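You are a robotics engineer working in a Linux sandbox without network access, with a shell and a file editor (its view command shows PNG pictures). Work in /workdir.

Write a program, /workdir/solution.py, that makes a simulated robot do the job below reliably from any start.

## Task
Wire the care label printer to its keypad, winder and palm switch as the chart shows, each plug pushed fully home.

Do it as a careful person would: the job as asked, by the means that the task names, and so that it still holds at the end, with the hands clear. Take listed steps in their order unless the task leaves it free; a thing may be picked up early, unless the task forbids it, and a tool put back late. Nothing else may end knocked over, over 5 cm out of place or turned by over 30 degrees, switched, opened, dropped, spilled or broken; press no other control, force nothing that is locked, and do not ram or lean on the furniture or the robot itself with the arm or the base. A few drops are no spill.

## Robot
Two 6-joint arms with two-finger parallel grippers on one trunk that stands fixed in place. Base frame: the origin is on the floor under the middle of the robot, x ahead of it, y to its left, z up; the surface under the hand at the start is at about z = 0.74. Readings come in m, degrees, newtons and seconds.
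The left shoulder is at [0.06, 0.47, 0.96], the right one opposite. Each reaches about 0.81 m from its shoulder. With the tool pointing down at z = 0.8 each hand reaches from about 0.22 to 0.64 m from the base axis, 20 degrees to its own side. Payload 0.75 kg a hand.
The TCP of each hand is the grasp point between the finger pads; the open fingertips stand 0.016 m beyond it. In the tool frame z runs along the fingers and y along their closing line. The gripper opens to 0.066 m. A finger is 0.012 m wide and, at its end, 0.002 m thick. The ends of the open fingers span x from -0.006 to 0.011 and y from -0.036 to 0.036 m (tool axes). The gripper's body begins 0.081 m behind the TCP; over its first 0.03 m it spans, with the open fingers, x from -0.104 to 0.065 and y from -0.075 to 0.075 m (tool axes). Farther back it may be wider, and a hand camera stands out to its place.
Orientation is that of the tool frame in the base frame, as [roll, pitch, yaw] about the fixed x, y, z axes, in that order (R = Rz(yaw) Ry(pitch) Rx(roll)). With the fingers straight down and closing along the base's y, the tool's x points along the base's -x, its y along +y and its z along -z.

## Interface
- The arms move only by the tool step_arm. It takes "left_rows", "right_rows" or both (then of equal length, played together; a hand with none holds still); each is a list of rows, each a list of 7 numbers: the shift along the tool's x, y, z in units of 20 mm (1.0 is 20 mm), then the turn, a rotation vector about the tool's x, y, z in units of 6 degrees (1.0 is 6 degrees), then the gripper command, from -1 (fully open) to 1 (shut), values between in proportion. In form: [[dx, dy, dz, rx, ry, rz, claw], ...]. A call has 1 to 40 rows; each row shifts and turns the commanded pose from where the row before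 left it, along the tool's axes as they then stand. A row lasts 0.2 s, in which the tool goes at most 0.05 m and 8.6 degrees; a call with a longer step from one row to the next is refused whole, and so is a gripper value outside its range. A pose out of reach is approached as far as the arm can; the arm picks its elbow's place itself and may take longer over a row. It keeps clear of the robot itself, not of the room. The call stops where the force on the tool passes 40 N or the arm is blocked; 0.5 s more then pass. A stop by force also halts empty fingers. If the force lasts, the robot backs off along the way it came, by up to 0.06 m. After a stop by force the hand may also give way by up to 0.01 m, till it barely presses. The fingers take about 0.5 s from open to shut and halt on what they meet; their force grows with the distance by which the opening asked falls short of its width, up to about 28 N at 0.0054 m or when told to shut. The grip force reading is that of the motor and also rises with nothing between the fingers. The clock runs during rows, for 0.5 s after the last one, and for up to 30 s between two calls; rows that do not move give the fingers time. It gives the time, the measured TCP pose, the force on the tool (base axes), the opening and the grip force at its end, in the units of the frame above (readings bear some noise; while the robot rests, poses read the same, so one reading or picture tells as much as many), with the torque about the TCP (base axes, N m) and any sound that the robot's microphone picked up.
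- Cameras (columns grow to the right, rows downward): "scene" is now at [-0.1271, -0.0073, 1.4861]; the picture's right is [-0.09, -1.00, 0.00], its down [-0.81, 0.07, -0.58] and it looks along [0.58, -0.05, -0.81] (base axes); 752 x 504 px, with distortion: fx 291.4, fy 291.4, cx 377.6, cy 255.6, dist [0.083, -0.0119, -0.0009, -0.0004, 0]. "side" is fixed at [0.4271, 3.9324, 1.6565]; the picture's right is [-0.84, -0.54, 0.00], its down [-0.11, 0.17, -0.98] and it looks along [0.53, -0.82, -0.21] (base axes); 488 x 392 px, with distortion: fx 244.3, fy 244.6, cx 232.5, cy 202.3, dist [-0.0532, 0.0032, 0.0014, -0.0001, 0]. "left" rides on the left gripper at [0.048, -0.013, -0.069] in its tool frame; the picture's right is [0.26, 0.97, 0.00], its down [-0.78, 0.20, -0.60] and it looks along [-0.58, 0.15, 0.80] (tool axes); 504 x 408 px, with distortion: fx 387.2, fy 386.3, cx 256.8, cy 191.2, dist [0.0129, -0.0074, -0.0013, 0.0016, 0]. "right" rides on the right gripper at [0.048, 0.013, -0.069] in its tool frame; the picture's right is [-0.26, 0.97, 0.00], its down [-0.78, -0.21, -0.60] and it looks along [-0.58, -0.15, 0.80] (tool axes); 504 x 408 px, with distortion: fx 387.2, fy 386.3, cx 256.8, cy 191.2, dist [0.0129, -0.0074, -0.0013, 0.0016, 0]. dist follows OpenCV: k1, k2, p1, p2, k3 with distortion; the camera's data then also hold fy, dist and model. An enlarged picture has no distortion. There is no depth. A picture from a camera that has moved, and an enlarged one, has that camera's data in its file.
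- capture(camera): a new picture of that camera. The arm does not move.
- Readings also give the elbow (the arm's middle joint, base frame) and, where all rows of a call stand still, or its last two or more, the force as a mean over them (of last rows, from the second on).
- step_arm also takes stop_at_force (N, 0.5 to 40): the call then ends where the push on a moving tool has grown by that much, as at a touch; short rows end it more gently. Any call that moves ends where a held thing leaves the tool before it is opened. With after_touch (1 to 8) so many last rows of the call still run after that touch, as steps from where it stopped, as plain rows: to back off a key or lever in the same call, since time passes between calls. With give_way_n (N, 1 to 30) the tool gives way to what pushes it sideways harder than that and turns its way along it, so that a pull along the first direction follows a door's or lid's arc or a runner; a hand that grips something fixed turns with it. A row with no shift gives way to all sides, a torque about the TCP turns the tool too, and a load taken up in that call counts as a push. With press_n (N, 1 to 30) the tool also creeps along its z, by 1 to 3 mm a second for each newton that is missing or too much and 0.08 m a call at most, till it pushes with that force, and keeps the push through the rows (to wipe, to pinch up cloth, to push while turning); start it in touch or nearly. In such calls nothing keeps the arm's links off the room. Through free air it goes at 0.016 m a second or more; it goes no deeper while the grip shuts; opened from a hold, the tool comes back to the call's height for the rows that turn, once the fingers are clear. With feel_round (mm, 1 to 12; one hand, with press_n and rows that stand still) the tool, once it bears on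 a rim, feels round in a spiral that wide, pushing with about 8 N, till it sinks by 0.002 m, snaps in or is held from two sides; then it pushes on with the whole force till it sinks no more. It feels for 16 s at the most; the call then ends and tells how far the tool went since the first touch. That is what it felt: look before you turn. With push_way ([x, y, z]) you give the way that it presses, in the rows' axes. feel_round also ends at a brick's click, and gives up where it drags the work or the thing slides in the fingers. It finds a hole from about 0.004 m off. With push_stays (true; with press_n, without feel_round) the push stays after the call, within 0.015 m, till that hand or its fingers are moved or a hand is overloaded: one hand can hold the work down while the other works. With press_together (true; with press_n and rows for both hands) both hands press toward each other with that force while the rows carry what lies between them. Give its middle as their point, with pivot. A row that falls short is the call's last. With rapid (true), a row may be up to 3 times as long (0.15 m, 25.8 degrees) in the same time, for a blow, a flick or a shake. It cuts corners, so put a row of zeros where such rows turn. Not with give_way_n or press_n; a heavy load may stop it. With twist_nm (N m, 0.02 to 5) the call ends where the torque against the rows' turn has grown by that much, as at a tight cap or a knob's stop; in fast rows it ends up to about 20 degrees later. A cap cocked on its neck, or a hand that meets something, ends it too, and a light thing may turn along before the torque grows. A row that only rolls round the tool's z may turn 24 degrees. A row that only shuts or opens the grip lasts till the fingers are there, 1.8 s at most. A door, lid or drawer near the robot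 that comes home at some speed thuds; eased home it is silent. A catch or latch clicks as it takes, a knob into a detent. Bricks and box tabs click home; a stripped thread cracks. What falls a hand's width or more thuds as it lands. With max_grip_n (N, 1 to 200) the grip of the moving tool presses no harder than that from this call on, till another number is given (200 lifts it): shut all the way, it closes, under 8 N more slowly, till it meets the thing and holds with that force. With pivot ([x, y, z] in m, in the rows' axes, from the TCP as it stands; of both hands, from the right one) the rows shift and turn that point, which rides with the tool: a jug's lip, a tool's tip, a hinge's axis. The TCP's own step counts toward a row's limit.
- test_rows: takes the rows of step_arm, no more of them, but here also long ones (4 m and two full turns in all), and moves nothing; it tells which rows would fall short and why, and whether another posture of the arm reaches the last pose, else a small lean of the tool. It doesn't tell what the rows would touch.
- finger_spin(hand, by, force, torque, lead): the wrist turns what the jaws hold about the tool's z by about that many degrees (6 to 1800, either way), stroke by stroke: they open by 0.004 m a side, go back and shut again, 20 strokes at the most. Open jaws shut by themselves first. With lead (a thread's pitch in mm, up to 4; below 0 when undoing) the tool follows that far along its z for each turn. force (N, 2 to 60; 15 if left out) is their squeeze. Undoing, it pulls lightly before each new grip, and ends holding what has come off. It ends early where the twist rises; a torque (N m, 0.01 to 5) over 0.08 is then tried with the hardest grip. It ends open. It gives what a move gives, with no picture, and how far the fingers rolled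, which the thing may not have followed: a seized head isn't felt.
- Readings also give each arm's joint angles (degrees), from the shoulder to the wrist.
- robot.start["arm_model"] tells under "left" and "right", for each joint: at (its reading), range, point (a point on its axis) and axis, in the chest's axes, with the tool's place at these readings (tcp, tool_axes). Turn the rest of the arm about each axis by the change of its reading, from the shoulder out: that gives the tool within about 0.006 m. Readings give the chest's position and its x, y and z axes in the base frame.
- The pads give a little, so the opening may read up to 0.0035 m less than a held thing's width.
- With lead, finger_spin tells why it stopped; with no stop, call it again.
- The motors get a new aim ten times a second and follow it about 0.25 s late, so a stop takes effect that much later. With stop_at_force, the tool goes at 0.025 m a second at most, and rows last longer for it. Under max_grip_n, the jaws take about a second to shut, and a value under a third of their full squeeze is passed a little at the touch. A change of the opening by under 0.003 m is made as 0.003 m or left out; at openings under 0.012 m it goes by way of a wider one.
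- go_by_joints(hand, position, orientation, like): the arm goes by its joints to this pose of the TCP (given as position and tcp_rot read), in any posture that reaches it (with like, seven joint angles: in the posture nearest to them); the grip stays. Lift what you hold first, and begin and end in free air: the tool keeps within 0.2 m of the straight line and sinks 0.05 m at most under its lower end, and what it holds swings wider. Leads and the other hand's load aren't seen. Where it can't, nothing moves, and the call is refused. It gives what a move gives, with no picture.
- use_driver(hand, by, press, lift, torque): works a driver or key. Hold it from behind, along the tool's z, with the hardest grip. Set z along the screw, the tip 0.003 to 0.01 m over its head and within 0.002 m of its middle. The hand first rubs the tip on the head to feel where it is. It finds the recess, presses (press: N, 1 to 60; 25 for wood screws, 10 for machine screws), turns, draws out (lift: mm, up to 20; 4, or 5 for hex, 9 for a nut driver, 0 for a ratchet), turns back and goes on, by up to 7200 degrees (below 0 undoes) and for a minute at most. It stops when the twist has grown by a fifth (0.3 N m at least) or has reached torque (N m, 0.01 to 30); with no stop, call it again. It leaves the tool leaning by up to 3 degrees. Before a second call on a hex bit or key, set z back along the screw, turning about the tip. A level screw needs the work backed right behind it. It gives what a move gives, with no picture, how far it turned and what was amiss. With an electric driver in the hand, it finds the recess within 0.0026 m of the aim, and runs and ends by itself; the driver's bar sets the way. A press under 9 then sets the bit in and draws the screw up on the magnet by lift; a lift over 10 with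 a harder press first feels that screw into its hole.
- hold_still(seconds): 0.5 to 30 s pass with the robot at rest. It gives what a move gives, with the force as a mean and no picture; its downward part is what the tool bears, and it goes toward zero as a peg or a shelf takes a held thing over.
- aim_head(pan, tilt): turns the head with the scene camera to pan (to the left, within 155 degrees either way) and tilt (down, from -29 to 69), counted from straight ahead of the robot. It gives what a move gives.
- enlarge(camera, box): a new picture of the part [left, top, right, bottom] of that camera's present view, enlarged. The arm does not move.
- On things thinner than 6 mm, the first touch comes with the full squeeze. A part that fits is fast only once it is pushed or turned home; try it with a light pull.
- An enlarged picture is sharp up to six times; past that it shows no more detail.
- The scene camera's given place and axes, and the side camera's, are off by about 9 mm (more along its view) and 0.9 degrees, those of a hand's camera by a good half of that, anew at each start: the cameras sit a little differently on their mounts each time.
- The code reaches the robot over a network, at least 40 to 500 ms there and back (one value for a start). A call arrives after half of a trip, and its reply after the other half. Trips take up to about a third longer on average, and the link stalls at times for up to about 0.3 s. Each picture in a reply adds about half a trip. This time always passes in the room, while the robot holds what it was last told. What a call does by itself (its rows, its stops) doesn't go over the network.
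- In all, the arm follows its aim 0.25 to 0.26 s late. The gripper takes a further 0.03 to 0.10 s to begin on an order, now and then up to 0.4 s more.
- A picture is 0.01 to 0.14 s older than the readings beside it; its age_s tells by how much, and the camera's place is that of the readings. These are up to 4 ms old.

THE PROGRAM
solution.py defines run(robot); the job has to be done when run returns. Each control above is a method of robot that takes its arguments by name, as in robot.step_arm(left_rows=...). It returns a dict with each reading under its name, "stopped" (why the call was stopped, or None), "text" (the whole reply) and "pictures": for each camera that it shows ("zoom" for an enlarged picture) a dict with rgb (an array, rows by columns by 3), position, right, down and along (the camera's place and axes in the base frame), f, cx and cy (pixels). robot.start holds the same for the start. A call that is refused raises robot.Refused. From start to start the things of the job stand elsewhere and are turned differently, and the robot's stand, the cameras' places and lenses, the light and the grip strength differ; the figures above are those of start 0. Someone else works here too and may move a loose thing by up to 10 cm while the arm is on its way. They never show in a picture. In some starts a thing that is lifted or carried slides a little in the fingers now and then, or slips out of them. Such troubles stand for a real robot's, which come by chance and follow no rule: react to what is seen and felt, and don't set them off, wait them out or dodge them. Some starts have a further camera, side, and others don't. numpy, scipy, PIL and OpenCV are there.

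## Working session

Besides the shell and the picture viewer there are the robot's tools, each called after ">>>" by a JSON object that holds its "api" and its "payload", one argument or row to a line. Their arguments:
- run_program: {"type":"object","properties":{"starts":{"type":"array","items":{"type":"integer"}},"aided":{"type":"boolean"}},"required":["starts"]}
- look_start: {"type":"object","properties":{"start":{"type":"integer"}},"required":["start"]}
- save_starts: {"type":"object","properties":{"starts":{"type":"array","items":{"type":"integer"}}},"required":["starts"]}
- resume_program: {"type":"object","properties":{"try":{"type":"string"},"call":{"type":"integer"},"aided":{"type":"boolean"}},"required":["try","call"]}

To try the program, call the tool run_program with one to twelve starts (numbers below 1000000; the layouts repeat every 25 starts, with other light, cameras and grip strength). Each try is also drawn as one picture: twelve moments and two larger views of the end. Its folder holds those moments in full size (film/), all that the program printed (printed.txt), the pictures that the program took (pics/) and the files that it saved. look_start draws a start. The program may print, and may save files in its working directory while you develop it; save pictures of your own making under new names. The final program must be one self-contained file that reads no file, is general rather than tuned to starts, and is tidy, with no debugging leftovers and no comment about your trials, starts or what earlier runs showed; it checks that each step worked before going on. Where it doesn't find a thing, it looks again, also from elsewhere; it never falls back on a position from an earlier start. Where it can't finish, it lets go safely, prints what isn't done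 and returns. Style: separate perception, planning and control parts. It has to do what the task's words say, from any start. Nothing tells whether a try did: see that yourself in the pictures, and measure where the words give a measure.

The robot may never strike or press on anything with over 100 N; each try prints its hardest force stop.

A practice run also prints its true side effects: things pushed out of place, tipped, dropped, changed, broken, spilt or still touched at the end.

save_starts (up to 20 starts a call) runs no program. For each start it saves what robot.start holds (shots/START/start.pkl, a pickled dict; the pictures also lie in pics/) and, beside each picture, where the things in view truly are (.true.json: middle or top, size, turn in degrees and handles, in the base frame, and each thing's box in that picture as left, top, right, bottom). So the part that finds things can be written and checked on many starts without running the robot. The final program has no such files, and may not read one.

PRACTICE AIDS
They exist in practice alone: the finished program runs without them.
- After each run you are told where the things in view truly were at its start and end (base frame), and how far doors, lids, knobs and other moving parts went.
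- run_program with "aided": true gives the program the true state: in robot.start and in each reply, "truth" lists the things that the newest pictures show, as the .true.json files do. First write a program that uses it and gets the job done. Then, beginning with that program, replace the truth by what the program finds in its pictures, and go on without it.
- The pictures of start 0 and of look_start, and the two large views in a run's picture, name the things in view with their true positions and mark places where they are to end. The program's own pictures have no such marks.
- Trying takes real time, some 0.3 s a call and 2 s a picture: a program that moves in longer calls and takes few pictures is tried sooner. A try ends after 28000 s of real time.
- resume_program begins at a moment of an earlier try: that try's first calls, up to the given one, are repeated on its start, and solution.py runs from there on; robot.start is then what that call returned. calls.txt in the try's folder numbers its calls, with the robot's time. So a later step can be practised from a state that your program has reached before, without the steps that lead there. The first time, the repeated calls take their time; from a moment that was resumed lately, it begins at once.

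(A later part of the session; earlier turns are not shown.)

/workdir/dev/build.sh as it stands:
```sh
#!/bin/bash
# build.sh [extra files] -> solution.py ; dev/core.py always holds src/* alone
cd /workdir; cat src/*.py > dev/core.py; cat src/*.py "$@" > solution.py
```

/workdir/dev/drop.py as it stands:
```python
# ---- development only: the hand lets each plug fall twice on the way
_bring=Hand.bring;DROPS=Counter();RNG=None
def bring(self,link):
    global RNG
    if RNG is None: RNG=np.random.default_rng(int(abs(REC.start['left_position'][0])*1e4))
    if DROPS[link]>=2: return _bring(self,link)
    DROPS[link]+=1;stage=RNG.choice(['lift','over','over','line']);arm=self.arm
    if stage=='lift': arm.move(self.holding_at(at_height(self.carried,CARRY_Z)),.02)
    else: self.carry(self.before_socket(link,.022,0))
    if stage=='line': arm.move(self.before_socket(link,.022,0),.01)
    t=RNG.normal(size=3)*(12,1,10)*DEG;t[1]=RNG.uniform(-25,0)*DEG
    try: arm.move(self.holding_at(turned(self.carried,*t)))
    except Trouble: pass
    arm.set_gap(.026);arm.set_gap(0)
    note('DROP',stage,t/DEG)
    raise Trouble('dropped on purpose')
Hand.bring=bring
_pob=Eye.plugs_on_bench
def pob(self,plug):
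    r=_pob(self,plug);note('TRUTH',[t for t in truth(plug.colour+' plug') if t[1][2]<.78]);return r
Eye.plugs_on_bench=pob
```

>>> {"api": "run_program", "payload": {
  "starts": [57,63,51,52,55,56,61,62],
  "aided": true
}}

```text
start 57: the program ran to its end; ended at 706 s after 341 calls; force stops 0; side effects: none; picture: runs/033_start57/film.png
truly, at the start (base frame, m): black lead middle [0.358, 0.142, 0.743]; black plug middle [0.48, 0.183, 0.747], turned -118.0 degrees; black plug middle [0.394, 0.019, 0.747], turned -118.0 degrees; blue lead middle [0.364, -0.245, 0.743]; blue plug middle [0.451, -0.158, 0.747], turned -86.0 degrees; blue plug middle [0.462, -0.318, 0.747], turned -86.0 degrees; red lead middle [0.344, -0.266, 0.743]; red plug middle [0.457, -0.107, 0.747], turned -85.0 degrees
truly, at the end (base frame, m): black lead middle [0.452, 0.051, 0.766]; black plug middle [0.552, 0.127, 0.785], turned -86.0 degrees; black plug middle [0.535, -0.031, 0.785], turned -94.0 degrees; blue lead middle [0.451, -0.25, 0.774]; blue plug middle [0.536, -0.181, 0.785], turned -94.0 degrees; blue plug middle [0.551, -0.336, 0.785], turned -104.0 degrees; red lead middle [0.396, -0.254, 0.752]; red plug middle [0.541, -0.106, 0.785], turned -94.0 degrees; palm switch middle [0.461, -0.433, 0.77], turned -85.0 degrees; label winder middle [0.617, -0.352, 0.807], turned -104.0 degrees; care label printer middle [0.609, -0.11, 0.82], turned -94.0 degrees; label keypad middle [0.631, 0.132, 0.782], turned -86.0 degrees
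done: black plug in OUT of the keypad
done: black plug in DATA of the printer
done: blue plug in WINDER of the printer
done: blue plug in IN of the winder
done: red plug in SWITCH of the printer

start 63: the program ran to its end; ended at 565 s after 345 calls; force stops 0; side effects: none; picture: runs/033_start63/film.png
truly, at the start (base frame, m): black lead middle [0.295, 0.026, 0.743]; black plug middle [0.418, 0.064, 0.747], turned -119.0 degrees; black plug middle [0.328, -0.098, 0.747], turned -119.0 degrees; blue lead middle [0.288, -0.266, 0.743]; blue plug middle [0.401, -0.218, 0.747], turned -108.0 degrees; blue plug middle [0.352, -0.371, 0.747], turned -108.0 degrees; red lead middle [0.273, -0.313, 0.743]; red plug middle [0.384, -0.152, 0.747], turned -85.0 degrees; palm switch middle [0.393, -0.478, 0.77], turned -85.0 degrees; label winder middle [0.578, -0.378, 0.807], turned -88.0 degrees; label keypad middle [0.583, 0.099, 0.782], turned -61.0 degrees; care label printer middle [0.566, -0.164, 0.82], turned -98.0 degrees
truly, at the end (base frame, m): black lead middle [0.415, -0.016, 0.763]; black plug middle [0.514, 0.06, 0.785], turned -61.0 degrees; black plug middle [0.499, -0.079, 0.785], turned -97.0 degrees; blue lead middle [0.409, -0.303, 0.775]; blue plug middle [0.488, -0.228, 0.785], turned -98.0 degrees; blue plug middle [0.511, -0.38, 0.785], turned -88.0 degrees; red lead middle [0.345, -0.297, 0.752]; red plug middle [0.499, -0.154, 0.785], turned -98.0 degrees; palm switch middle [0.393, -0.478, 0.77], turned -85.0 degrees; label winder middle [0.579, -0.378, 0.807], turned -88.0 degrees; care label printer middle [0.566, -0.164, 0.82], turned -98.0 degrees; label keypad middle [0.583, 0.099, 0.782], turned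 -61.0 degrees
done: black plug in DATA of the printer
done: black plug in OUT of the keypad
done: blue plug in WINDER of the printer
done: blue plug in IN of the winder
done: red plug in SWITCH of the printer

start 51: the program ran to its end; ended at 641 s after 326 calls; force stops 0; side effects: none; picture: runs/033_start51/film.png
truly, at the start (base frame, m): black lead middle [0.351, 0.072, 0.743]; black plug middle [0.423, 0.178, 0.747], turned -80.0 degrees; black plug middle [0.455, -0.004, 0.747], turned -80.0 degrees; blue lead middle [0.358, -0.283, 0.743]; blue plug middle [0.441, -0.195, 0.747], turned -84.0 degrees; blue plug middle [0.457, -0.354, 0.747], turned -84.0 degrees; red lead middle [0.329, -0.295, 0.743]; red plug middle [0.434, -0.131, 0.747], turned -83.0 degrees; label keypad middle [0.566, 0.081, 0.782], turned -96.0 degrees; palm switch middle [0.454, -0.456, 0.77], turned -83.0 degrees; label winder middle [0.58, -0.387, 0.807], turned -88.0 degrees; care label printer middle [0.586, -0.145, 0.82], turned -85.0 degrees
truly, at the end (base frame, m): black lead middle [0.406, 0.004, 0.768]; black plug middle [0.488, 0.089, 0.785], turned -96.0 degrees; black plug middle [0.501, -0.078, 0.785], turned -85.0 degrees; blue lead middle [0.427, -0.311, 0.774]; blue plug middle [0.525, -0.226, 0.785], turned -85.0 degrees; blue plug middle [0.512, -0.39, 0.785], turned -88.0 degrees; red lead middle [0.369, -0.296, 0.752]; red plug middle [0.518, -0.151, 0.785], turned -85.0 degrees; palm switch middle [0.454, -0.456, 0.77], turned -83.0 degrees; label winder middle [0.58, -0.387, 0.807], turned -88.0 degrees; care label printer middle [0.586, -0.145, 0.82], turned -85.0 degrees; label keypad middle [0.566, 0.081, 0.782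], turned -96.0 degrees
done: black plug in OUT of the keypad
done: black plug in DATA of the printer
done: blue plug in WINDER of the printer
done: blue plug in IN of the winder
done: red plug in SWITCH of the printer

start 52: the program ran to its end; ended at 537 s after 320 calls; force stops 0; side effects: none; picture: runs/033_start52/film.png
truly, at the start (base frame, m): black lead middle [0.337, 0.033, 0.743]; black plug middle [0.39, 0.151, 0.747], turned -70.0 degrees; black plug middle [0.453, -0.023, 0.747], turned -70.0 degrees; blue lead middle [0.302, -0.283, 0.743]; blue plug middle [0.402, -0.215, 0.747], turned -98.0 degrees; blue plug middle [0.385, -0.376, 0.747], turned -99.0 degrees; red lead middle [0.298, -0.317, 0.743]; red plug middle [0.409, -0.152, 0.747], turned -78.0 degrees; label keypad middle [0.587, 0.09, 0.782], turned -84.0 degrees; palm switch middle [0.423, -0.477, 0.77], turned -84.0 degrees; care label printer middle [0.559, -0.152, 0.82], turned -90.0 degrees; label winder middle [0.583, -0.357, 0.807], turned -94.0 degrees
truly, at the end (base frame, m): black lead middle [0.403, 0.004, 0.767]; black plug middle [0.509, 0.082, 0.785], turned -84.0 degrees; black plug middle [0.48, -0.077, 0.785], turned -90.0 degrees; blue lead middle [0.407, -0.292, 0.773]; blue plug middle [0.49, -0.226, 0.785], turned -90.0 degrees; blue plug middle [0.515, -0.353, 0.785], turned -93.0 degrees; red lead middle [0.348, -0.302, 0.752]; red plug middle [0.491, -0.151, 0.785], turned -90.0 degrees; palm switch middle [0.423, -0.477, 0.77], turned -84.0 degrees; label winder middle [0.583, -0.357, 0.807], turned -94.0 degrees; care label printer middle [0.559, -0.152, 0.82], turned -90.0 degrees; label keypad middle [0.587, 0.09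, 0.782], turned -84.0 degrees
done: black plug in OUT of the keypad
done: black plug in DATA of the printer
done: blue plug in IN of the winder
done: blue plug in WINDER of the printer
done: red plug in SWITCH of the printer

start 55: the program ran to its end; ended at 509 s after 326 calls; force stops 0; side effects: none; picture: runs/033_start55/film.png
truly, at the start (base frame, m): black lead middle [0.325, 0.076, 0.743]; black plug middle [0.412, 0.171, 0.747], turned -88.0 degrees; black plug middle [0.417, -0.014, 0.747], turned -88.0 degrees; blue lead middle [0.312, -0.284, 0.744]; blue plug middle [0.416, -0.221, 0.747], turned -101.0 degrees; blue plug middle [0.391, -0.379, 0.748], turned -102.0 degrees; red lead middle [0.313, -0.291, 0.744]; red plug middle [0.419, -0.127, 0.747], turned -79.0 degrees; label keypad middle [0.608, 0.094, 0.782], turned -80.0 degrees; palm switch middle [0.437, -0.452, 0.77], turned -83.0 degrees; care label printer middle [0.587, -0.16, 0.82], turned -99.0 degrees; label winder middle [0.581, -0.388, 0.807], turned -92.0 degrees
truly, at the end (base frame, m): black lead middle [0.434, 0.005, 0.763]; black plug middle [0.531, 0.081, 0.785], turned -80.0 degrees; black plug middle [0.522, -0.073, 0.784], turned -99.0 degrees; blue lead middle [0.421, -0.299, 0.772]; blue plug middle [0.508, -0.223, 0.785], turned -99.0 degrees; blue plug middle [0.512, -0.386, 0.785], turned -92.0 degrees; red lead middle [0.39, -0.28, 0.761]; red plug middle [0.52, -0.149, 0.785], turned -99.0 degrees; palm switch middle [0.437, -0.452, 0.77], turned -83.0 degrees; label winder middle [0.581, -0.388, 0.807], turned -92.0 degrees; care label printer middle [0.587, -0.16, 0.82], turned -99.0 degrees; label keypad middle [0.608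, 0.094, 0.782], turned -80.0 degrees
done: black plug in OUT of the keypad
done: black plug in DATA of the printer
done: blue plug in IN of the winder
done: blue plug in WINDER of the printer
done: red plug in SWITCH of the printer

start 56: the program ran to its end; ended at 535 s after 316 calls; force stops 0; side effects: none; picture: runs/033_start56/film.png
truly, at the start (base frame, m): black lead middle [0.334, 0.016, 0.743]; black plug middle [0.376, 0.138, 0.747], turned -65.0 degrees; black plug middle [0.454, -0.03, 0.747], turned -65.0 degrees; blue lead middle [0.329, -0.296, 0.743]; blue plug middle [0.421, -0.216, 0.747], turned -90.0 degrees; blue plug middle [0.421, -0.376, 0.747], turned -90.0 degrees; red lead middle [0.276, -0.287, 0.743]; red plug middle [0.398, -0.135, 0.747], turned -89.0 degrees; palm switch middle [0.384, -0.461, 0.77], turned -89.0 degrees; label winder middle [0.589, -0.382, 0.807], turned -90.0 degrees; label keypad middle [0.575, 0.073, 0.782], turned -84.0 degrees; care label printer middle [0.56, -0.15, 0.82], turned -90.0 degrees; wiring chart middle [0.767, -0.244, 0.935], turned -93.0 degrees
truly, at the end (base frame, m): black lead middle [0.396, -0.006, 0.765]; black plug middle [0.496, 0.065, 0.785], turned -84.0 degrees; black plug middle [0.481, -0.075, 0.785], turned -90.0 degrees; blue lead middle [0.415, -0.308, 0.774]; blue plug middle [0.492, -0.225, 0.785], turned -90.0 degrees; blue plug middle [0.521, -0.382, 0.785], turned -90.0 degrees; red lead middle [0.328, -0.286, 0.752]; red plug middle [0.492, -0.15, 0.785], turned -90.0 degrees; palm switch middle [0.384, -0.461, 0.77], turned -89.0 degrees; label winder middle [0.589, -0.382, 0.807], turned -90.0 degrees; care label printer middle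 [0.56, -0.15, 0.82], turned -90.0 degrees; label keypad middle [0.575, 0.073, 0.782], turned -84.0 degrees
done: black plug in OUT of the keypad
done: black plug in DATA of the printer
done: blue plug in WINDER of the printer
done: blue plug in IN of the winder
done: red plug in SWITCH of the printer

start 61: the program ran to its end; ended at 566 s after 323 calls; force stops 0; side effects: none; picture: runs/033_start61/film.png
truly, at the start (base frame, m): black lead middle [0.334, 0.091, 0.743]; black plug middle [0.453, 0.139, 0.747], turned -114.0 degrees; black plug middle [0.377, -0.03, 0.747], turned -114.0 degrees; blue lead middle [0.31, -0.245, 0.744]; blue plug middle [0.426, -0.221, 0.747], turned -121.0 degrees; blue plug middle [0.353, -0.363, 0.748], turned -121.0 degrees; red lead middle [0.314, -0.298, 0.744]; red plug middle [0.434, -0.159, 0.747], turned -98.0 degrees; label winder middle [0.552, -0.386, 0.807], turned -91.0 degrees; label keypad middle [0.581, 0.102, 0.782], turned -76.0 degrees; palm switch middle [0.407, -0.483, 0.77], turned -92.0 degrees; care label printer middle [0.571, -0.145, 0.82], turned -81.0 degrees
truly, at the end (base frame, m): black lead middle [0.404, -0.009, 0.765]; black plug middle [0.504, 0.083, 0.784], turned -76.0 degrees; black plug middle [0.482, -0.083, 0.785], turned -81.0 degrees; blue lead middle [0.408, -0.308, 0.768]; blue plug middle [0.515, -0.23, 0.785], turned -81.0 degrees; blue plug middle [0.484, -0.385, 0.785], turned -91.0 degrees; red lead middle [0.368, -0.308, 0.758]; red plug middle [0.504, -0.156, 0.785], turned -81.0 degrees; palm switch middle [0.407, -0.483, 0.77], turned -92.0 degrees; label winder middle [0.552, -0.386, 0.807], turned -91.0 degrees; care label printer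 middle [0.571, -0.145, 0.82], turned -81.0 degrees; label keypad middle [0.581, 0.102, 0.782], turned -76.0 degrees
done: black plug in OUT of the keypad
done: black plug in DATA of the printer
done: blue plug in IN of the winder
done: blue plug in WINDER of the printer
done: red plug in SWITCH of the printer

start 62: the program ran to its end; ended at 551 s after 345 calls; force stops 0; side effects: none; picture: runs/033_start62/film.png
truly, at the start (base frame, m): black lead middle [0.292, 0.004, 0.743]; black plug middle [0.395, 0.081, 0.747], turned -99.0 degrees; black plug middle [0.365, -0.102, 0.747], turned -99.0 degrees; blue lead middle [0.303, -0.333, 0.743]; blue plug middle [0.349, -0.22, 0.747], turned -65.0 degrees; blue plug middle [0.42, -0.364, 0.747], turned -61.0 degrees; red lead middle [0.297, -0.316, 0.743]; red plug middle [0.407, -0.153, 0.747], turned -83.0 degrees; palm switch middle [0.42, -0.478, 0.77], turned -84.0 degrees; label winder middle [0.591, -0.397, 0.807], turned -104.0 degrees; label keypad middle [0.577, 0.078, 0.782], turned -84.0 degrees; care label printer middle [0.562, -0.157, 0.82], turned -95.0 degrees
truly, at the end (base frame, m): black lead middle [0.402, -0.002, 0.765]; black plug middle [0.499, 0.071, 0.784], turned -85.0 degrees; black plug middle [0.491, -0.076, 0.785], turned -95.0 degrees; blue lead middle [0.415, -0.298, 0.774]; blue plug middle [0.489, -0.226, 0.785], turned -95.0 degrees; blue plug middle [0.525, -0.381, 0.785], turned -104.0 degrees; red lead middle [0.353, -0.301, 0.752]; red plug middle [0.495, -0.152, 0.785], turned -95.0 degrees; palm switch middle [0.42, -0.478, 0.77], turned -84.0 degrees; label winder middle [0.592, -0.397, 0.807], turned -104.0 degrees; care label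 printer middle [0.563, -0.158, 0.82], turned -95.0 degrees; label keypad middle [0.577, 0.078, 0.782], turned -85.0 degrees
done: black plug in DATA of the printer
done: black plug in OUT of the keypad
done: blue plug in WINDER of the printer
done: blue plug in IN of the winder
done: red plug in SWITCH of the printer
```

```bash
cd /workdir; python3 dev/sumlog.py 033 | grep -v '^ INSP'
```

```text
== 033_start51
50 OUT: poke(0.8,-0.8,0.3) F9.5*@84(7.2,0.4,0.3)>8.4 INSP(-0.3,0.,0.7,p-0.9)
99 DATA: poke(1.2,0.8,0.4) F11.0*@134(10.5,0.1,1.2)>10.7 INSP(0.3,-0.,0.6,p-0.5)
147 WINDER: poke(1.7,0.,-0.4) F12.5*@189(31.6,0.9,1.5)>31.8 INSP(0.1,0.1,0.3,p0.)
202 IN: poke(3.3,0.3,0.3) F12.5*@240(31.6,0.5,0.7)>31.8 INSP(0.4,0.1,0.6,p-0.3)
253 SWITCH: poke(1.7,-1.2,-0.1) F12.5*@294(31.1,0.3,1.4)>32.1 INSP(0.2,-0.1,0.2,p0.3)
 ['326', '640.8']
== 033_start52
50 OUT: poke(0.5,-1.3,0.1) F11.0*@86(9.,0.4,0.2)>9.2 share0.81@95 INSP(0.4,0.4,0.1,p-0.2)
101 DATA: poke(0.5,1.3,0.8) F8.0*@132(9.,-0.3,0.6)>9.2 INSP(0.4,-0.3,0.2,p0.1)
145 IN: poke(1.2,-0.1,-1.) F11.0*@189(30.5,0.2,1.1)>31.3 INSP(-0.2,0.,0.3,p0.2)
202 WINDER: poke(1.6,0.2,-0.6) F11.0*@238(31.2,0.2,0.5)>31.3 INSP(0.3,0.4,0.4,p-0.1)
251 SWITCH: poke(1.6,-0.5,-0.2) F11.0*@288(30.9,-0.1,0.6)>30.9 INSP(0.2,0.1,0.3,p0.1)
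 share0.76@308 INSP(0.7,-0.5,-0.,p-0.6)
 ['320', '537.3']
== 033_start55
50 OUT: poke(0.2,-0.5,0.1) F9.5*@85(9.1,0.8,0.1)>9.4 INSP(-0.2,0.2,0.3,p-0.3)
99 DATA: poke(0.7,1.1,-0.4) F11.0*@136(9.5,0.3,-1.)>9.7 share0.84@144 INSP(-0.4,-0.2,0.1,p-0.4)
149 IN: poke(3.,0.2,0.4) F11.0*@190(29.6,0.3,0.9)>29.9 INSP(-0.4,-0.1,0.4,p-0.1)
203 WINDER: poke(3.4,0.5,0.7) F11.0*@245(31.5,1.1,-0.5)>31.4 INSP(0.1,0.2,0.2,p0.1)
258 SWITCH: poke(1.7,-0.5,-1.1) F11.0*@294(31.2,0.3,0.3)>31.7 INSP(0.4,-0.,0.2,p0.5)
 share0.81@314 INSP(-0.,-0.2,0.1,p-0.4)
 ['326', '509.2']
== 033_start56
49 OUT: poke(-0.1,-2.4,-0.3) F11.0*@87(8.8,-0.3,0.8)>8.9 INSP(0.1,0.2,0.3,p-0.5)
102 DATA: poke(1.3,1.2,0.9) F9.5*@132(9.,0.1,1.2)>9.2 INSP(0.1,-0.1,0.4,p-0.6)
146 WINDER: poke(2.4,0.,-0.5) F9.5*@183(31.4,0.4,0.8)>31.5 INSP(0.5,0.2,0.2,p0.)
197 IN: poke(3.4,-0.2,0.7) F11.0*@235(31.5,0.5,0.7)>31.7 INSP(0.2,0.2,0.4,p-0.)
249 SWITCH: poke(4.,0.1,1.) F8.0*@284(31.3,0.7,0.9)>31.3 INSP(0.1,0.2,0.2,p0.)
 ['316', '535.0']
== 033_start57
63 OUT: poke(0.1,-1.2,0.5) F9.5*@101(7.8,-0.2,0.5)>8.8 INSP(-0.6,-0.,0.3,p-0.5)
115 DATA: share0.75@124 poke(1.2,0.5,-0.1) F9.5*@146(10.1,-1.2,-0.4)>10.3 INSP(0.7,-0.1,0.4,p0.2)
160 WINDER: poke(2.4,0.1,-0.3) F9.5*@210(30.7,0.2,0.2)>30.8 share0.81@218 INSP(1.1,-0.2,0.,p-0.1)
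223 IN: poke(3.,0.4,0.6) F11.0*@260(30.8,0.1,1.3)>30.9 INSP(0.5,0.1,0.6,p-0.1)
273 SWITCH: poke(3.1,-0.,0.4) F9.5*@309(31.1,-0.,1.)>31.6 INSP(1.5,0.4,0.6,p-0.3)
 share0.83@323 INSP(0.2,0.1,0.5,p-1.1)
 share0.84@329 INSP(1.1,-0.3,0.2,p-0.)
 share0.79@334 INSP(1.,-0.4,-0.2,p-0.)
 ['341', '705.8']
== 033_start61
49 OUT: poke(0.6,-0.9,-0.2) F9.5*@85(7.9,0.4,-0.2)>9.2 INSP(-0.2,0.2,0.1,p-0.2)
100 DATA: share0.83@109 share0.84@113 poke(0.2,1.4,0.7) F9.5*@133(8.1,-0.1,0.9)>8.5 INSP(-0.1,-0.,0.6,p-0.7)
146 IN: poke(0.8,1.6,-1.2) F11.0*@191(30.3,1.3,0.9)>30.4 INSP(-0.1,0.1,0.5,p-0.4)
204 WINDER: poke(1.8,0.3,-0.1) F9.5*@241(29.7,1.2,1.2)>30.6 share0.8@249 INSP(1.,-0.3,-0.1,p-0.1)
254 SWITCH: poke(1.4,-0.1,-0.6) F9.5*@291(29.9,0.2,1.4)>30.5 INSP(0.4,0.1,0.2,p0.1)
 share0.81@311 INSP(0.4,-0.5,0.1,p-0.8)
 share0.8@321 INSP(0.8,-0.3,-0.2,p-0.1)
 ['323', '565.7']
== 033_start62
55 DATA: poke(1.,1.1,0.5) F9.5*@97(9.7,0.2,0.3)>9.8 INSP(0.4,-0.2,0.1,p-0.1)
111 OUT: poke(0.8,-0.1,-0.5) F12.5*@151(9.1,0.4,-0.5)>9.3 INSP(-0.2,0.5,-0.,p-0.3)
165 WINDER: poke(2.7,-0.5,0.1) F12.5*@206(31.8,-0.5,0.6)>32.7 INSP(0.7,0.2,0.5,p0.)
219 IN: poke(3.7,0.1,0.8) F11.0*@256(31.1,0.4,0.4)>31.2 INSP(0.4,0.,0.4,p0.1)
269 SWITCH: settle8 poke(2.,0.2,-0.5) F12.5*@313(30.2,0.8,0.9)>30.9 INSP(0.3,0.1,0.2,p0.4)
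 share0.83@326 INSP(0.4,-0.1,0.2,p-0.4)
 share0.83@338 INSP(0.5,-0.,-0.,p-0.)
 ['345', '551.1']
== 033_start63
41 DATA: share0.84@59 poke(-0.2,-0.7,-2.3) F2.0@74(-0.,-2.1,-3.6) settle6 poke(0.4,0.9,0.) F8.0*@92(8.8,-0.6,-0.6)>8.9 INSP(0.1,-0.1,0.7,p-1.4)
106 OUT: share0.82@125 settle12 poke(0.5,-3.3,-1.) F2.0@146(0.6,-3.6,-1.) poke(0.5,0.2,0.4) F9.5*@162(10.3,0.1,-0.1)>10.2 INSP(0.1,0.,0.4,p0.2)
177 WINDER: poke(4.3,0.1,0.5) F9.5*@214(32.1,0.4,0.9)>33.5 INSP(0.1,0.2,0.2,p0.2)
227 IN: poke(0.1,1.2,-1.9) F11.0*@266(30.8,1.,-0.)>30.9 INSP(0.,0.2,0.5,p-0.3)
279 SWITCH: poke(2.5,0.4,-0.5) F9.5*@313(31.3,-0.,0.5)>31.6 INSP(0.5,0.3,0.2,p0.1)
 ['345', '564.8']
```

View /workdir/runs/033_start63/film.png

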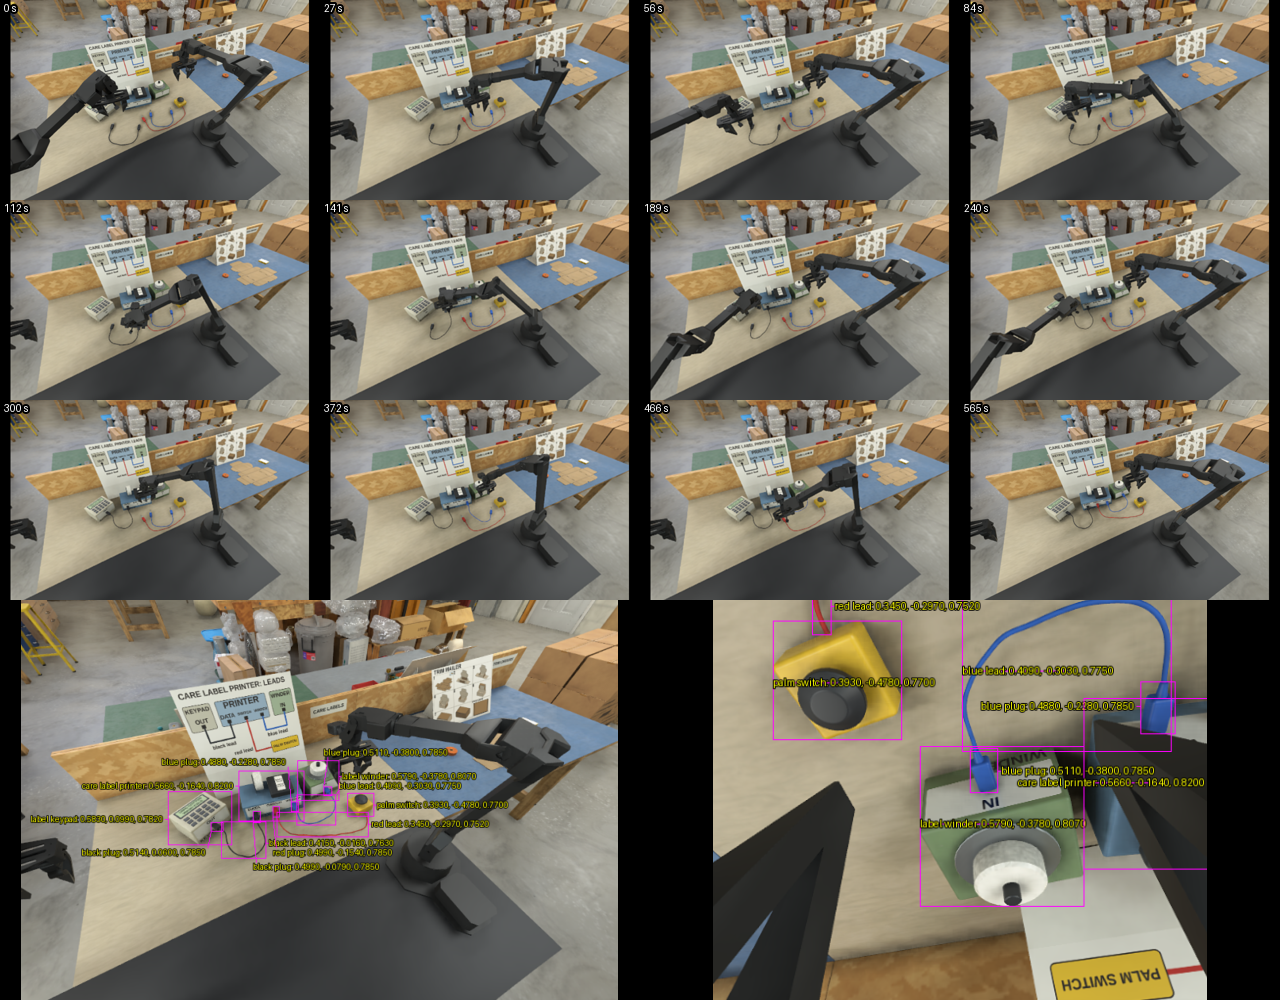

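```bash
cd /workdir; cp dev/core.py dev/good_033.py; dev/build.sh dev/debug.py dev/drop.py
```

```text
(no output)
```

>>> {"api": "run_program", "payload": {
  "starts": [53,58,59,60,88,82],
  "aided": true
}}

```text
start 53: the program ran to its end; ended at 1098 s after 620 calls; force stops 0; side effects: none; picture: runs/034_start53/film.png
truly, at the start (base frame, m): black lead middle [0.271, -0.007, 0.743]; black plug middle [0.341, 0.101, 0.747], turned -79.0 degrees; black plug middle [0.377, -0.08, 0.747], turned -79.0 degrees; blue lead middle [0.348, -0.291, 0.743]; blue plug middle [0.438, -0.208, 0.747], turned -88.0 degrees; blue plug middle [0.443, -0.368, 0.747], turned -88.0 degrees; red lead middle [0.312, -0.29, 0.743]; red plug middle [0.443, -0.146, 0.747], turned -92.0 degrees; palm switch middle [0.409, -0.47, 0.77], turned -92.0 degrees; label winder middle [0.587, -0.369, 0.807], turned -82.0 degrees; label keypad middle [0.551, 0.078, 0.782], turned -83.0 degrees; care label printer middle [0.586, -0.149, 0.82], turned -83.0 degrees
truly, at the end (base frame, m): black lead middle [0.396, -0.021, 0.765]; black plug middle [0.473, 0.068, 0.784], turned -83.0 degrees; black plug middle [0.499, -0.085, 0.785], turned -83.0 degrees; blue lead middle [0.431, -0.314, 0.774]; blue plug middle [0.529, -0.232, 0.785], turned -83.0 degrees; blue plug middle [0.52, -0.379, 0.785], turned -82.0 degrees; red lead middle [0.352, -0.296, 0.752]; red plug middle [0.519, -0.158, 0.785], turned -83.0 degrees; palm switch middle [0.409, -0.47, 0.77], turned -92.0 degrees; label winder middle [0.587, -0.369, 0.807], turned -82.0 degrees; care label printer middle [0.587, -0.149, 0.82], turned -83.0 degrees; label keypad middle [0.551, 0.078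, 0.782], turned -83.0 degrees
black plug in OUT of the keypad: dropped on purpose
black plug in OUT of the keypad: dropped on purpose
black plug in DATA of the printer: dropped on purpose
black plug in DATA of the printer: dropped on purpose
blue plug in WINDER of the printer: dropped on purpose
blue plug in WINDER of the printer: dropped on purpose
blue plug in IN of the winder: dropped on purpose
blue plug in IN of the winder: dropped on purpose
red plug in SWITCH of the printer: dropped on purpose
red plug in SWITCH of the printer: dropped on purpose
done: black plug in OUT of the keypad
done: black plug in DATA of the printer
done: blue plug in WINDER of the printer
done: blue plug in IN of the winder
done: red plug in SWITCH of the printer

start 58: the program ran to its end; ended at 980 s after 603 calls; force stops 0; side effects: none; picture: runs/034_start58/film.png
truly, at the start (base frame, m): black lead middle [0.301, 0.04, 0.743]; black plug middle [0.375, 0.146, 0.747], turned -81.0 degrees; black plug middle [0.403, -0.037, 0.747], turned -81.0 degrees; blue lead middle [0.242, -0.186, 0.744]; blue plug middle [0.338, -0.111, 0.747], turned -91.0 degrees; blue plug middle [0.331, -0.27, 0.748], turned -94.0 degrees; red lead middle [0.291, -0.329, 0.743]; red plug middle [0.389, -0.16, 0.747], turned -80.0 degrees; care label printer middle [0.568, -0.151, 0.82], turned -82.0 degrees; label winder middle [0.557, -0.376, 0.807], turned -93.0 degrees; label keypad middle [0.555, 0.07, 0.782], turned -91.0 degrees; palm switch middle [0.424, -0.484, 0.77], turned -80.0 degrees
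truly, at the end (base frame, m): black lead middle [0.389, -0.012, 0.769]; black plug middle [0.476, 0.072, 0.785], turned -91.0 degrees; black plug middle [0.481, -0.088, 0.785], turned -82.0 degrees; blue lead middle [0.406, -0.298, 0.771]; blue plug middle [0.511, -0.235, 0.785], turned -82.0 degrees; blue plug middle [0.489, -0.372, 0.785], turned -93.0 degrees; red lead middle [0.353, -0.318, 0.752]; red plug middle [0.501, -0.16, 0.785], turned -82.0 degrees; palm switch middle [0.424, -0.484, 0.77], turned -80.0 degrees; label winder middle [0.557, -0.376, 0.807], turned -93.0 degrees; care label printer middle [0.568, -0.151, 0.82], turned -82.0 degrees; label keypad middle [0.555, 0.07, 0.782], turned -91.0 degrees
black plug in OUT of the keypad: dropped on purpose
black plug in OUT of the keypad: dropped on purpose
black plug in DATA of the printer: dropped on purpose
black plug in DATA of the printer: dropped on purpose
blue plug in WINDER of the printer: dropped on purpose
blue plug in WINDER of the printer: dropped on purpose
blue plug in IN of the winder: dropped on purpose
blue plug in IN of the winder: dropped on purpose
red plug in SWITCH of the printer: dropped on purpose
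red plug in SWITCH of the printer: dropped on purpose
done: black plug in OUT of the keypad
done: black plug in DATA of the printer
done: blue plug in WINDER of the printer
done: blue plug in IN of the winder
done: red plug in SWITCH of the printer

start 59: the program ran to its end; ended at 1282 s after 651 calls; force stops 0; side effects: none; picture: runs/034_start59/film.png
truly, at the start (base frame, m): black lead middle [0.278, 0.058, 0.743]; black plug middle [0.384, 0.13, 0.747], turned -102.0 degrees; black plug middle [0.346, -0.051, 0.747], turned -102.0 degrees; blue lead middle [0.246, -0.249, 0.743]; blue plug middle [0.277, -0.131, 0.747], turned -55.0 degrees; blue plug middle [0.368, -0.263, 0.747], turned -55.0 degrees; red lead middle [0.312, -0.274, 0.744]; red plug middle [0.435, -0.123, 0.747], turned -89.0 degrees; palm switch middle [0.417, -0.449, 0.77], turned -89.0 degrees; label winder middle [0.605, -0.378, 0.807], turned -98.0 degrees; label keypad middle [0.606, 0.075, 0.782], turned -104.0 degrees; care label printer middle [0.562, -0.146, 0.82], turned -89.0 degrees; wiring chart middle [0.789, -0.15, 0.935], turned -90.0 degrees
truly, at the end (base frame, m): black lead middle [0.423, 0.027, 0.759]; black plug middle [0.53, 0.094, 0.785], turned -104.0 degrees; black plug middle [0.481, -0.073, 0.784], turned -89.0 degrees; blue lead middle [0.426, -0.297, 0.765]; blue plug middle [0.496, -0.223, 0.785], turned -89.0 degrees; blue plug middle [0.538, -0.369, 0.785], turned -98.0 degrees; red lead middle [0.372, -0.281, 0.752]; red plug middle [0.494, -0.148, 0.785], turned -89.0 degrees; palm switch middle [0.417, -0.449, 0.77], turned -89.0 degrees; label winder middle [0.605, -0.378, 0.807], turned -98.0 degrees; care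 label printer middle [0.562, -0.146, 0.82], turned -89.0 degrees
black plug in DATA of the printer: dropped on purpose
black plug in DATA of the printer: dropped on purpose
black plug in OUT of the keypad: dropped on purpose
black plug in OUT of the keypad: dropped on purpose
blue plug in WINDER of the printer: dropped on purpose
blue plug in WINDER of the printer: dropped on purpose
blue plug in IN of the winder: dropped on purpose
blue plug in IN of the winder: dropped on purpose
red plug in SWITCH of the printer: dropped on purpose
red plug in SWITCH of the printer: dropped on purpose
done: black plug in DATA of the printer
done: black plug in OUT of the keypad
done: blue plug in WINDER of the printer
done: blue plug in IN of the winder
done: red plug in SWITCH of the printer

start 60: the program ran to its end; ended at 1052 s after 607 calls; force stops 0; side effects: none; picture: runs/034_start60/film.png
truly, at the start (base frame, m): black lead middle [0.274, 0.056, 0.743]; black plug middle [0.4, 0.084, 0.747], turned -123.0 degrees; black plug middle [0.298, -0.07, 0.747], turned -122.0 degrees; blue lead middle [0.293, -0.17, 0.744]; blue plug middle [0.383, -0.086, 0.747], turned -86.0 degrees; blue plug middle [0.389, -0.246, 0.748], turned -88.0 degrees; red lead middle [0.326, -0.284, 0.743]; red plug middle [0.442, -0.127, 0.747], turned -87.0 degrees; palm switch middle [0.44, -0.453, 0.77], turned -86.0 degrees; label winder middle [0.593, -0.371, 0.807], turned -85.0 degrees; care label printer middle [0.561, -0.141, 0.82], turned -90.0 degrees; label keypad middle [0.595, 0.078, 0.782], turned -103.0 degrees
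truly, at the end (base frame, m): black lead middle [0.413, 0.026, 0.769]; black plug middle [0.519, 0.095, 0.785], turned -103.0 degrees; black plug middle [0.483, -0.067, 0.785], turned -90.0 degrees; blue lead middle [0.42, -0.304, 0.775]; blue plug middle [0.494, -0.217, 0.785], turned -90.0 degrees; blue plug middle [0.525, -0.376, 0.785], turned -85.0 degrees; red lead middle [0.352, -0.284, 0.752]; red plug middle [0.494, -0.142, 0.785], turned -90.0 degrees; palm switch middle [0.44, -0.453, 0.77], turned -86.0 degrees; label winder middle [0.593, -0.371, 0.807], turned -85.0 degrees; care label printer middle [0.562, -0.141, 0.82], turned -90.0 degrees; label keypad middle [0.595, 0.078, 0.782], turned -103.0 degrees
black plug in DATA of the printer: dropped on purpose
black plug in DATA of the printer: dropped on purpose
black plug in OUT of the keypad: dropped on purpose
black plug in OUT of the keypad: dropped on purpose
blue plug in WINDER of the printer: dropped on purpose
blue plug in WINDER of the printer: dropped on purpose
blue plug in IN of the winder: dropped on purpose
blue plug in IN of the winder: dropped on purpose
red plug in SWITCH of the printer: dropped on purpose
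red plug in SWITCH of the printer: dropped on purpose
done: black plug in DATA of the printer
done: black plug in OUT of the keypad
done: blue plug in WINDER of the printer
done: blue plug in IN of the winder
done: red plug in SWITCH of the printer

start 88: the program ran to its end; ended at 923 s after 596 calls; force stops 0; side effects: none; picture: runs/034_start88/film.png
truly, at the start (base frame, m): black lead middle [0.295, 0.026, 0.743]; black plug middle [0.418, 0.064, 0.747], turned -119.0 degrees; black plug middle [0.328, -0.098, 0.747], turned -119.0 degrees; blue lead middle [0.288, -0.266, 0.743]; blue plug middle [0.401, -0.219, 0.747], turned -108.0 degrees; blue plug middle [0.352, -0.371, 0.747], turned -108.0 degrees; red lead middle [0.273, -0.313, 0.743]; red plug middle [0.384, -0.152, 0.747], turned -85.0 degrees; palm switch middle [0.393, -0.478, 0.77], turned -85.0 degrees; label winder middle [0.578, -0.378, 0.807], turned -88.0 degrees; care label printer middle [0.566, -0.164, 0.82], turned -98.0 degrees; label keypad middle [0.583, 0.099, 0.782], turned -61.0 degrees
truly, at the end (base frame, m): black lead middle [0.416, -0.014, 0.763]; black plug middle [0.517, 0.062, 0.785], turned -61.0 degrees; black plug middle [0.499, -0.079, 0.785], turned -98.0 degrees; blue lead middle [0.409, -0.304, 0.775]; blue plug middle [0.488, -0.229, 0.785], turned -98.0 degrees; blue plug middle [0.511, -0.381, 0.785], turned -88.0 degrees; red lead middle [0.345, -0.297, 0.752]; red plug middle [0.499, -0.154, 0.785], turned -98.0 degrees; palm switch middle [0.393, -0.478, 0.77], turned -85.0 degrees; label winder middle [0.578, -0.378, 0.807], turned -88.0 degrees; care label printer middle [0.566, -0.164, 0.82], turned -98.0 degrees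; label keypad middle [0.585, 0.101, 0.782], turned -61.0 degrees
black plug in DATA of the printer: dropped on purpose
black plug in DATA of the printer: dropped on purpose
black plug in OUT of the keypad: dropped on purpose
black plug in OUT of the keypad: dropped on purpose
blue plug in WINDER of the printer: dropped on purpose
blue plug in WINDER of the printer: dropped on purpose
blue plug in IN of the winder: dropped on purpose
blue plug in IN of the winder: dropped on purpose
red plug in SWITCH of the printer: dropped on purpose
red plug in SWITCH of the printer: dropped on purpose
done: black plug in DATA of the printer
done: black plug in OUT of the keypad
done: blue plug in WINDER of the printer
done: blue plug in IN of the winder
done: red plug in SWITCH of the printer

start 82: the program ran to its end; ended at 952 s after 620 calls; force stops 0; side effects: none; picture: runs/034_start82/film.png
truly, at the start (base frame, m): black lead middle [0.358, 0.142, 0.743]; black plug middle [0.48, 0.183, 0.747], turned -118.0 degrees; black plug middle [0.394, 0.019, 0.747], turned -118.0 degrees; blue lead middle [0.364, -0.245, 0.743]; blue plug middle [0.451, -0.158, 0.747], turned -86.0 degrees; blue plug middle [0.462, -0.318, 0.747], turned -86.0 degrees; red lead middle [0.344, -0.266, 0.743]; red plug middle [0.457, -0.107, 0.747], turned -85.0 degrees; palm switch middle [0.461, -0.433, 0.77], turned -85.0 degrees; label winder middle [0.616, -0.352, 0.807], turned -104.0 degrees; care label printer middle [0.609, -0.11, 0.82], turned -94.0 degrees; label keypad middle [0.631, 0.132, 0.782], turned -86.0 degrees
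truly, at the end (base frame, m): black lead middle [0.453, 0.053, 0.766]; black plug middle [0.553, 0.13, 0.785], turned -87.0 degrees; black plug middle [0.535, -0.031, 0.785], turned -94.0 degrees; blue lead middle [0.451, -0.249, 0.773]; blue plug middle [0.536, -0.181, 0.785], turned -94.0 degrees; blue plug middle [0.551, -0.336, 0.785], turned -104.0 degrees; red lead middle [0.396, -0.254, 0.752]; red plug middle [0.541, -0.106, 0.785], turned -94.0 degrees; palm switch middle [0.461, -0.433, 0.77], turned -85.0 degrees; label winder middle [0.617, -0.352, 0.807], turned -104.0 degrees; care label printer middle [0.609, -0.11, 0.82], turned -94.0 degrees; label keypad middle [0.631, 0.133, 0.782], turned -87.0 degrees
black plug in OUT of the keypad: dropped on purpose
black plug in OUT of the keypad: dropped on purpose
black plug in DATA of the printer: dropped on purpose
black plug in DATA of the printer: dropped on purpose
blue plug in WINDER of the printer: dropped on purpose
blue plug in WINDER of the printer: dropped on purpose
blue plug in IN of the winder: dropped on purpose
blue plug in IN of the winder: dropped on purpose
red plug in SWITCH of the printer: dropped on purpose
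red plug in SWITCH of the printer: dropped on purpose
done: black plug in OUT of the keypad
done: black plug in DATA of the printer
done: blue plug in WINDER of the printer
done: blue plug in IN of the winder
done: red plug in SWITCH of the printer
```

```bash
cd /workdir; python3 dev/sumlog.py 034 | grep -v '^ INSP' | sed 's/ !!dropped on purpose@[0-9]*/ D/g' | grep -v '^[0-9]* [A-Z]*: D$' | cut -c1-260; grep -h ' grip ' runs/034*/log.txt | awk '$NF<12' | head -20
```

```text
== 034_start53
109 OUT: poke(-1.2,-1.6,0.6) F2.0@143(-0.5,-1.4,0.1) poke(2.1,1.6,-1.3) F11.0*@161(10.8,1.2,-1.8)>11. INSP(-1.1,0.2,0.5,p-1.)
227 DATA: poke(0.6,1.4,0.4) F9.5*@264(7.8,0.4,-0.1)>8.9 INSP(-0.3,-0.2,0.3,p-0.5)
337 WINDER: poke(2.6,-0.4,0.6) F9.5*@378(31.3,0.5,0.9)>31.5 INSP(0.2,0.1,0.1,p0.3)
446 IN: poke(1.9,0.9,-0.2) F12.5*@484(31.3,0.9,0.9)>31.6 INSP(0.1,0.1,0.5,p-0.2)
551 SWITCH: poke(2.1,-0.2,-0.2) F12.5*@588(32.2,1.4,1.5)>32.2 INSP(0.,-0.,0.2,p0.2)
 ['620', '1097.6']
== 034_start58
114 OUT: poke(0.4,-1.,0.3) F11.0*@151(9.1,0.6,-0.1)>9.3 INSP(0.2,0.5,0.,p0.)
219 DATA: poke(0.7,0.6,0.2) F11.0*@253(8.4,-0.,0.6)>8.7 INSP(0.1,-0.2,0.3,p-0.2)
293 WINDER: share0.82@307 D
321 WINDER: share0.83@335 poke(4.3,0.4,0.8) F11.0*@360(30.1,0.3,1.7)>31.1 INSP(0.1,0.1,0.3,p0.4)
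373 IN: share0.83@382 !heard: thud@393 D
426 IN: poke(1.4,-0.2,-0.1) F11.0*@467(30.1,0.3,1.2)>31. INSP(0.1,0.,0.6,p-0.1)
480 SWITCH: !heard: thud@497 D
533 SWITCH: poke(3.2,0.1,0.7) F11.0*@571(30.9,0.7,1.9)>31.6 INSP(0.2,0.,0.3,p0.4)
 ['603', '980.0']
== 034_start59
123 DATA: poke(1.8,0.7,0.2) F9.5*@162(10.2,-0.8,-0.1)>10.3 INSP(0.4,-0.2,0.,p0.2)
233 OUT: poke(1.6,0.1,0.7) F9.5*@264(8.9,0.2,0.1)>9. INSP(-0.2,0.4,0.1,p0.)
278 WINDER: !heard: thud@300 D
348 WINDER: share0.78@372 poke(3.3,0.4,0.1) F9.5*@399(30.8,0.6,0.2)>31.2 INSP(0.3,0.,0.,p0.5)
478 IN: poke(3.,0.2,0.7) F11.0*@514(30.8,0.2,0.8)>31.2 INSP(0.3,0.1,0.5,p-0.1)
527 SWITCH: share0.83@539 D
580 SWITCH: poke(3.3,0.,0.6) F11.0*@619(30.8,-0.1,0.9)>31.7 INSP(0.2,-0.1,0.1,p0.6)
 ['651', '1282.1']
== 034_start60
111 DATA: share0.81@136 poke(-0.2,1.2,0.) F8.0*@150(7.6,0.1,0.3)>8.1 INSP(-0.2,-0.1,0.3,p-0.6)
191 OUT: !heard: thud@209 D
217 OUT: poke(0.7,-0.7,0.3) F11.0*@248(7.8,-0.1,-0.2)>8.7 share0.84@256 INSP(0.3,0.9,-0.2,p-0.6)
326 WINDER: poke(1.7,0.1,-0.6) F9.5*@367(31.1,-0.1,0.2)>31.5 INSP(0.2,0.,0.2,p0.1)
434 IN: poke(5.1,0.,0.6) F9.5*@473(31.8,0.6,1.3)>33.2 INSP(0.4,0.,0.5,p-0.1)
486 SWITCH: !heard: thud@504 D
537 SWITCH: poke(3.8,0.5,0.7) F9.5*@575(31.,0.1,0.3)>31.1 INSP(0.,-0.1,0.2,p0.3)
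 share0.82@594 INSP(0.1,0.6,0.3,p-0.9)
 ['607', '1051.9']
== 034_start82
118 OUT: poke(-0.1,-1.,0.4) F12.5*@156(9.,2.4,0.6)>9.2 INSP(-0.4,0.2,0.5,p-0.7)
170 DATA: !heard: thud@195 D
235 DATA: poke(0.8,1.1,0.) F9.5*@267(9.4,-0.6,0.)>10.1 INSP(0.3,-0.2,0.,p0.4)
340 WINDER: poke(2.7,-0.1,0.7) F11.0*@382(30.3,1.,0.6)>30.2 INSP(0.2,0.3,0.2,p0.4)
450 IN: poke(1.,-0.4,-0.8) F11.0*@486(30.6,0.3,0.9)>30.6 INSP(-0.1,0.1,0.4,p-0.1)
550 SWITCH: poke(3.1,-0.,0.7) F9.5*@588(32.6,0.4,0.6)>32.8 INSP(0.2,0.,0.2,p0.2)
 ['620', '951.7']
== 034_start88
111 DATA: poke(0.8,0.6,-0.2) F9.5*@147(9.1,-0.9,-0.)>9.2 INSP(-0.2,-0.2,0.3,p-0.7)
214 OUT: poke(0.1,-1.3,0.3) F9.5*@247(11.7,1.2,0.1)>12.6 INSP(1.,0.1,-0.2,p0.4)
316 WINDER: poke(3.7,0.4,0.9) F8.0*@353(30.6,-0.3,0.4)>30.7 INSP(0.,0.1,0.2,p0.2)
366 IN: !heard: thud@384 D
420 IN: poke(2.5,0.2,0.1) F12.5*@459(30.4,0.5,1.3)>30.5 INSP(0.,0.1,0.6,p-0.2)
528 SWITCH: poke(2.7,-0.,0.3) F9.5*@564(30.8,0.1,0.4)>30.9 INSP(1.,0.,0.5,p-0.3)
 ['596', '922.8']
555 1102.8 grip [ 10.5   0.   -3.6   0.  -10.    0. ] 4.84
190 334.8 grip [  8.1   0.   -2.    0.  -16.    0. ] 4.91
```

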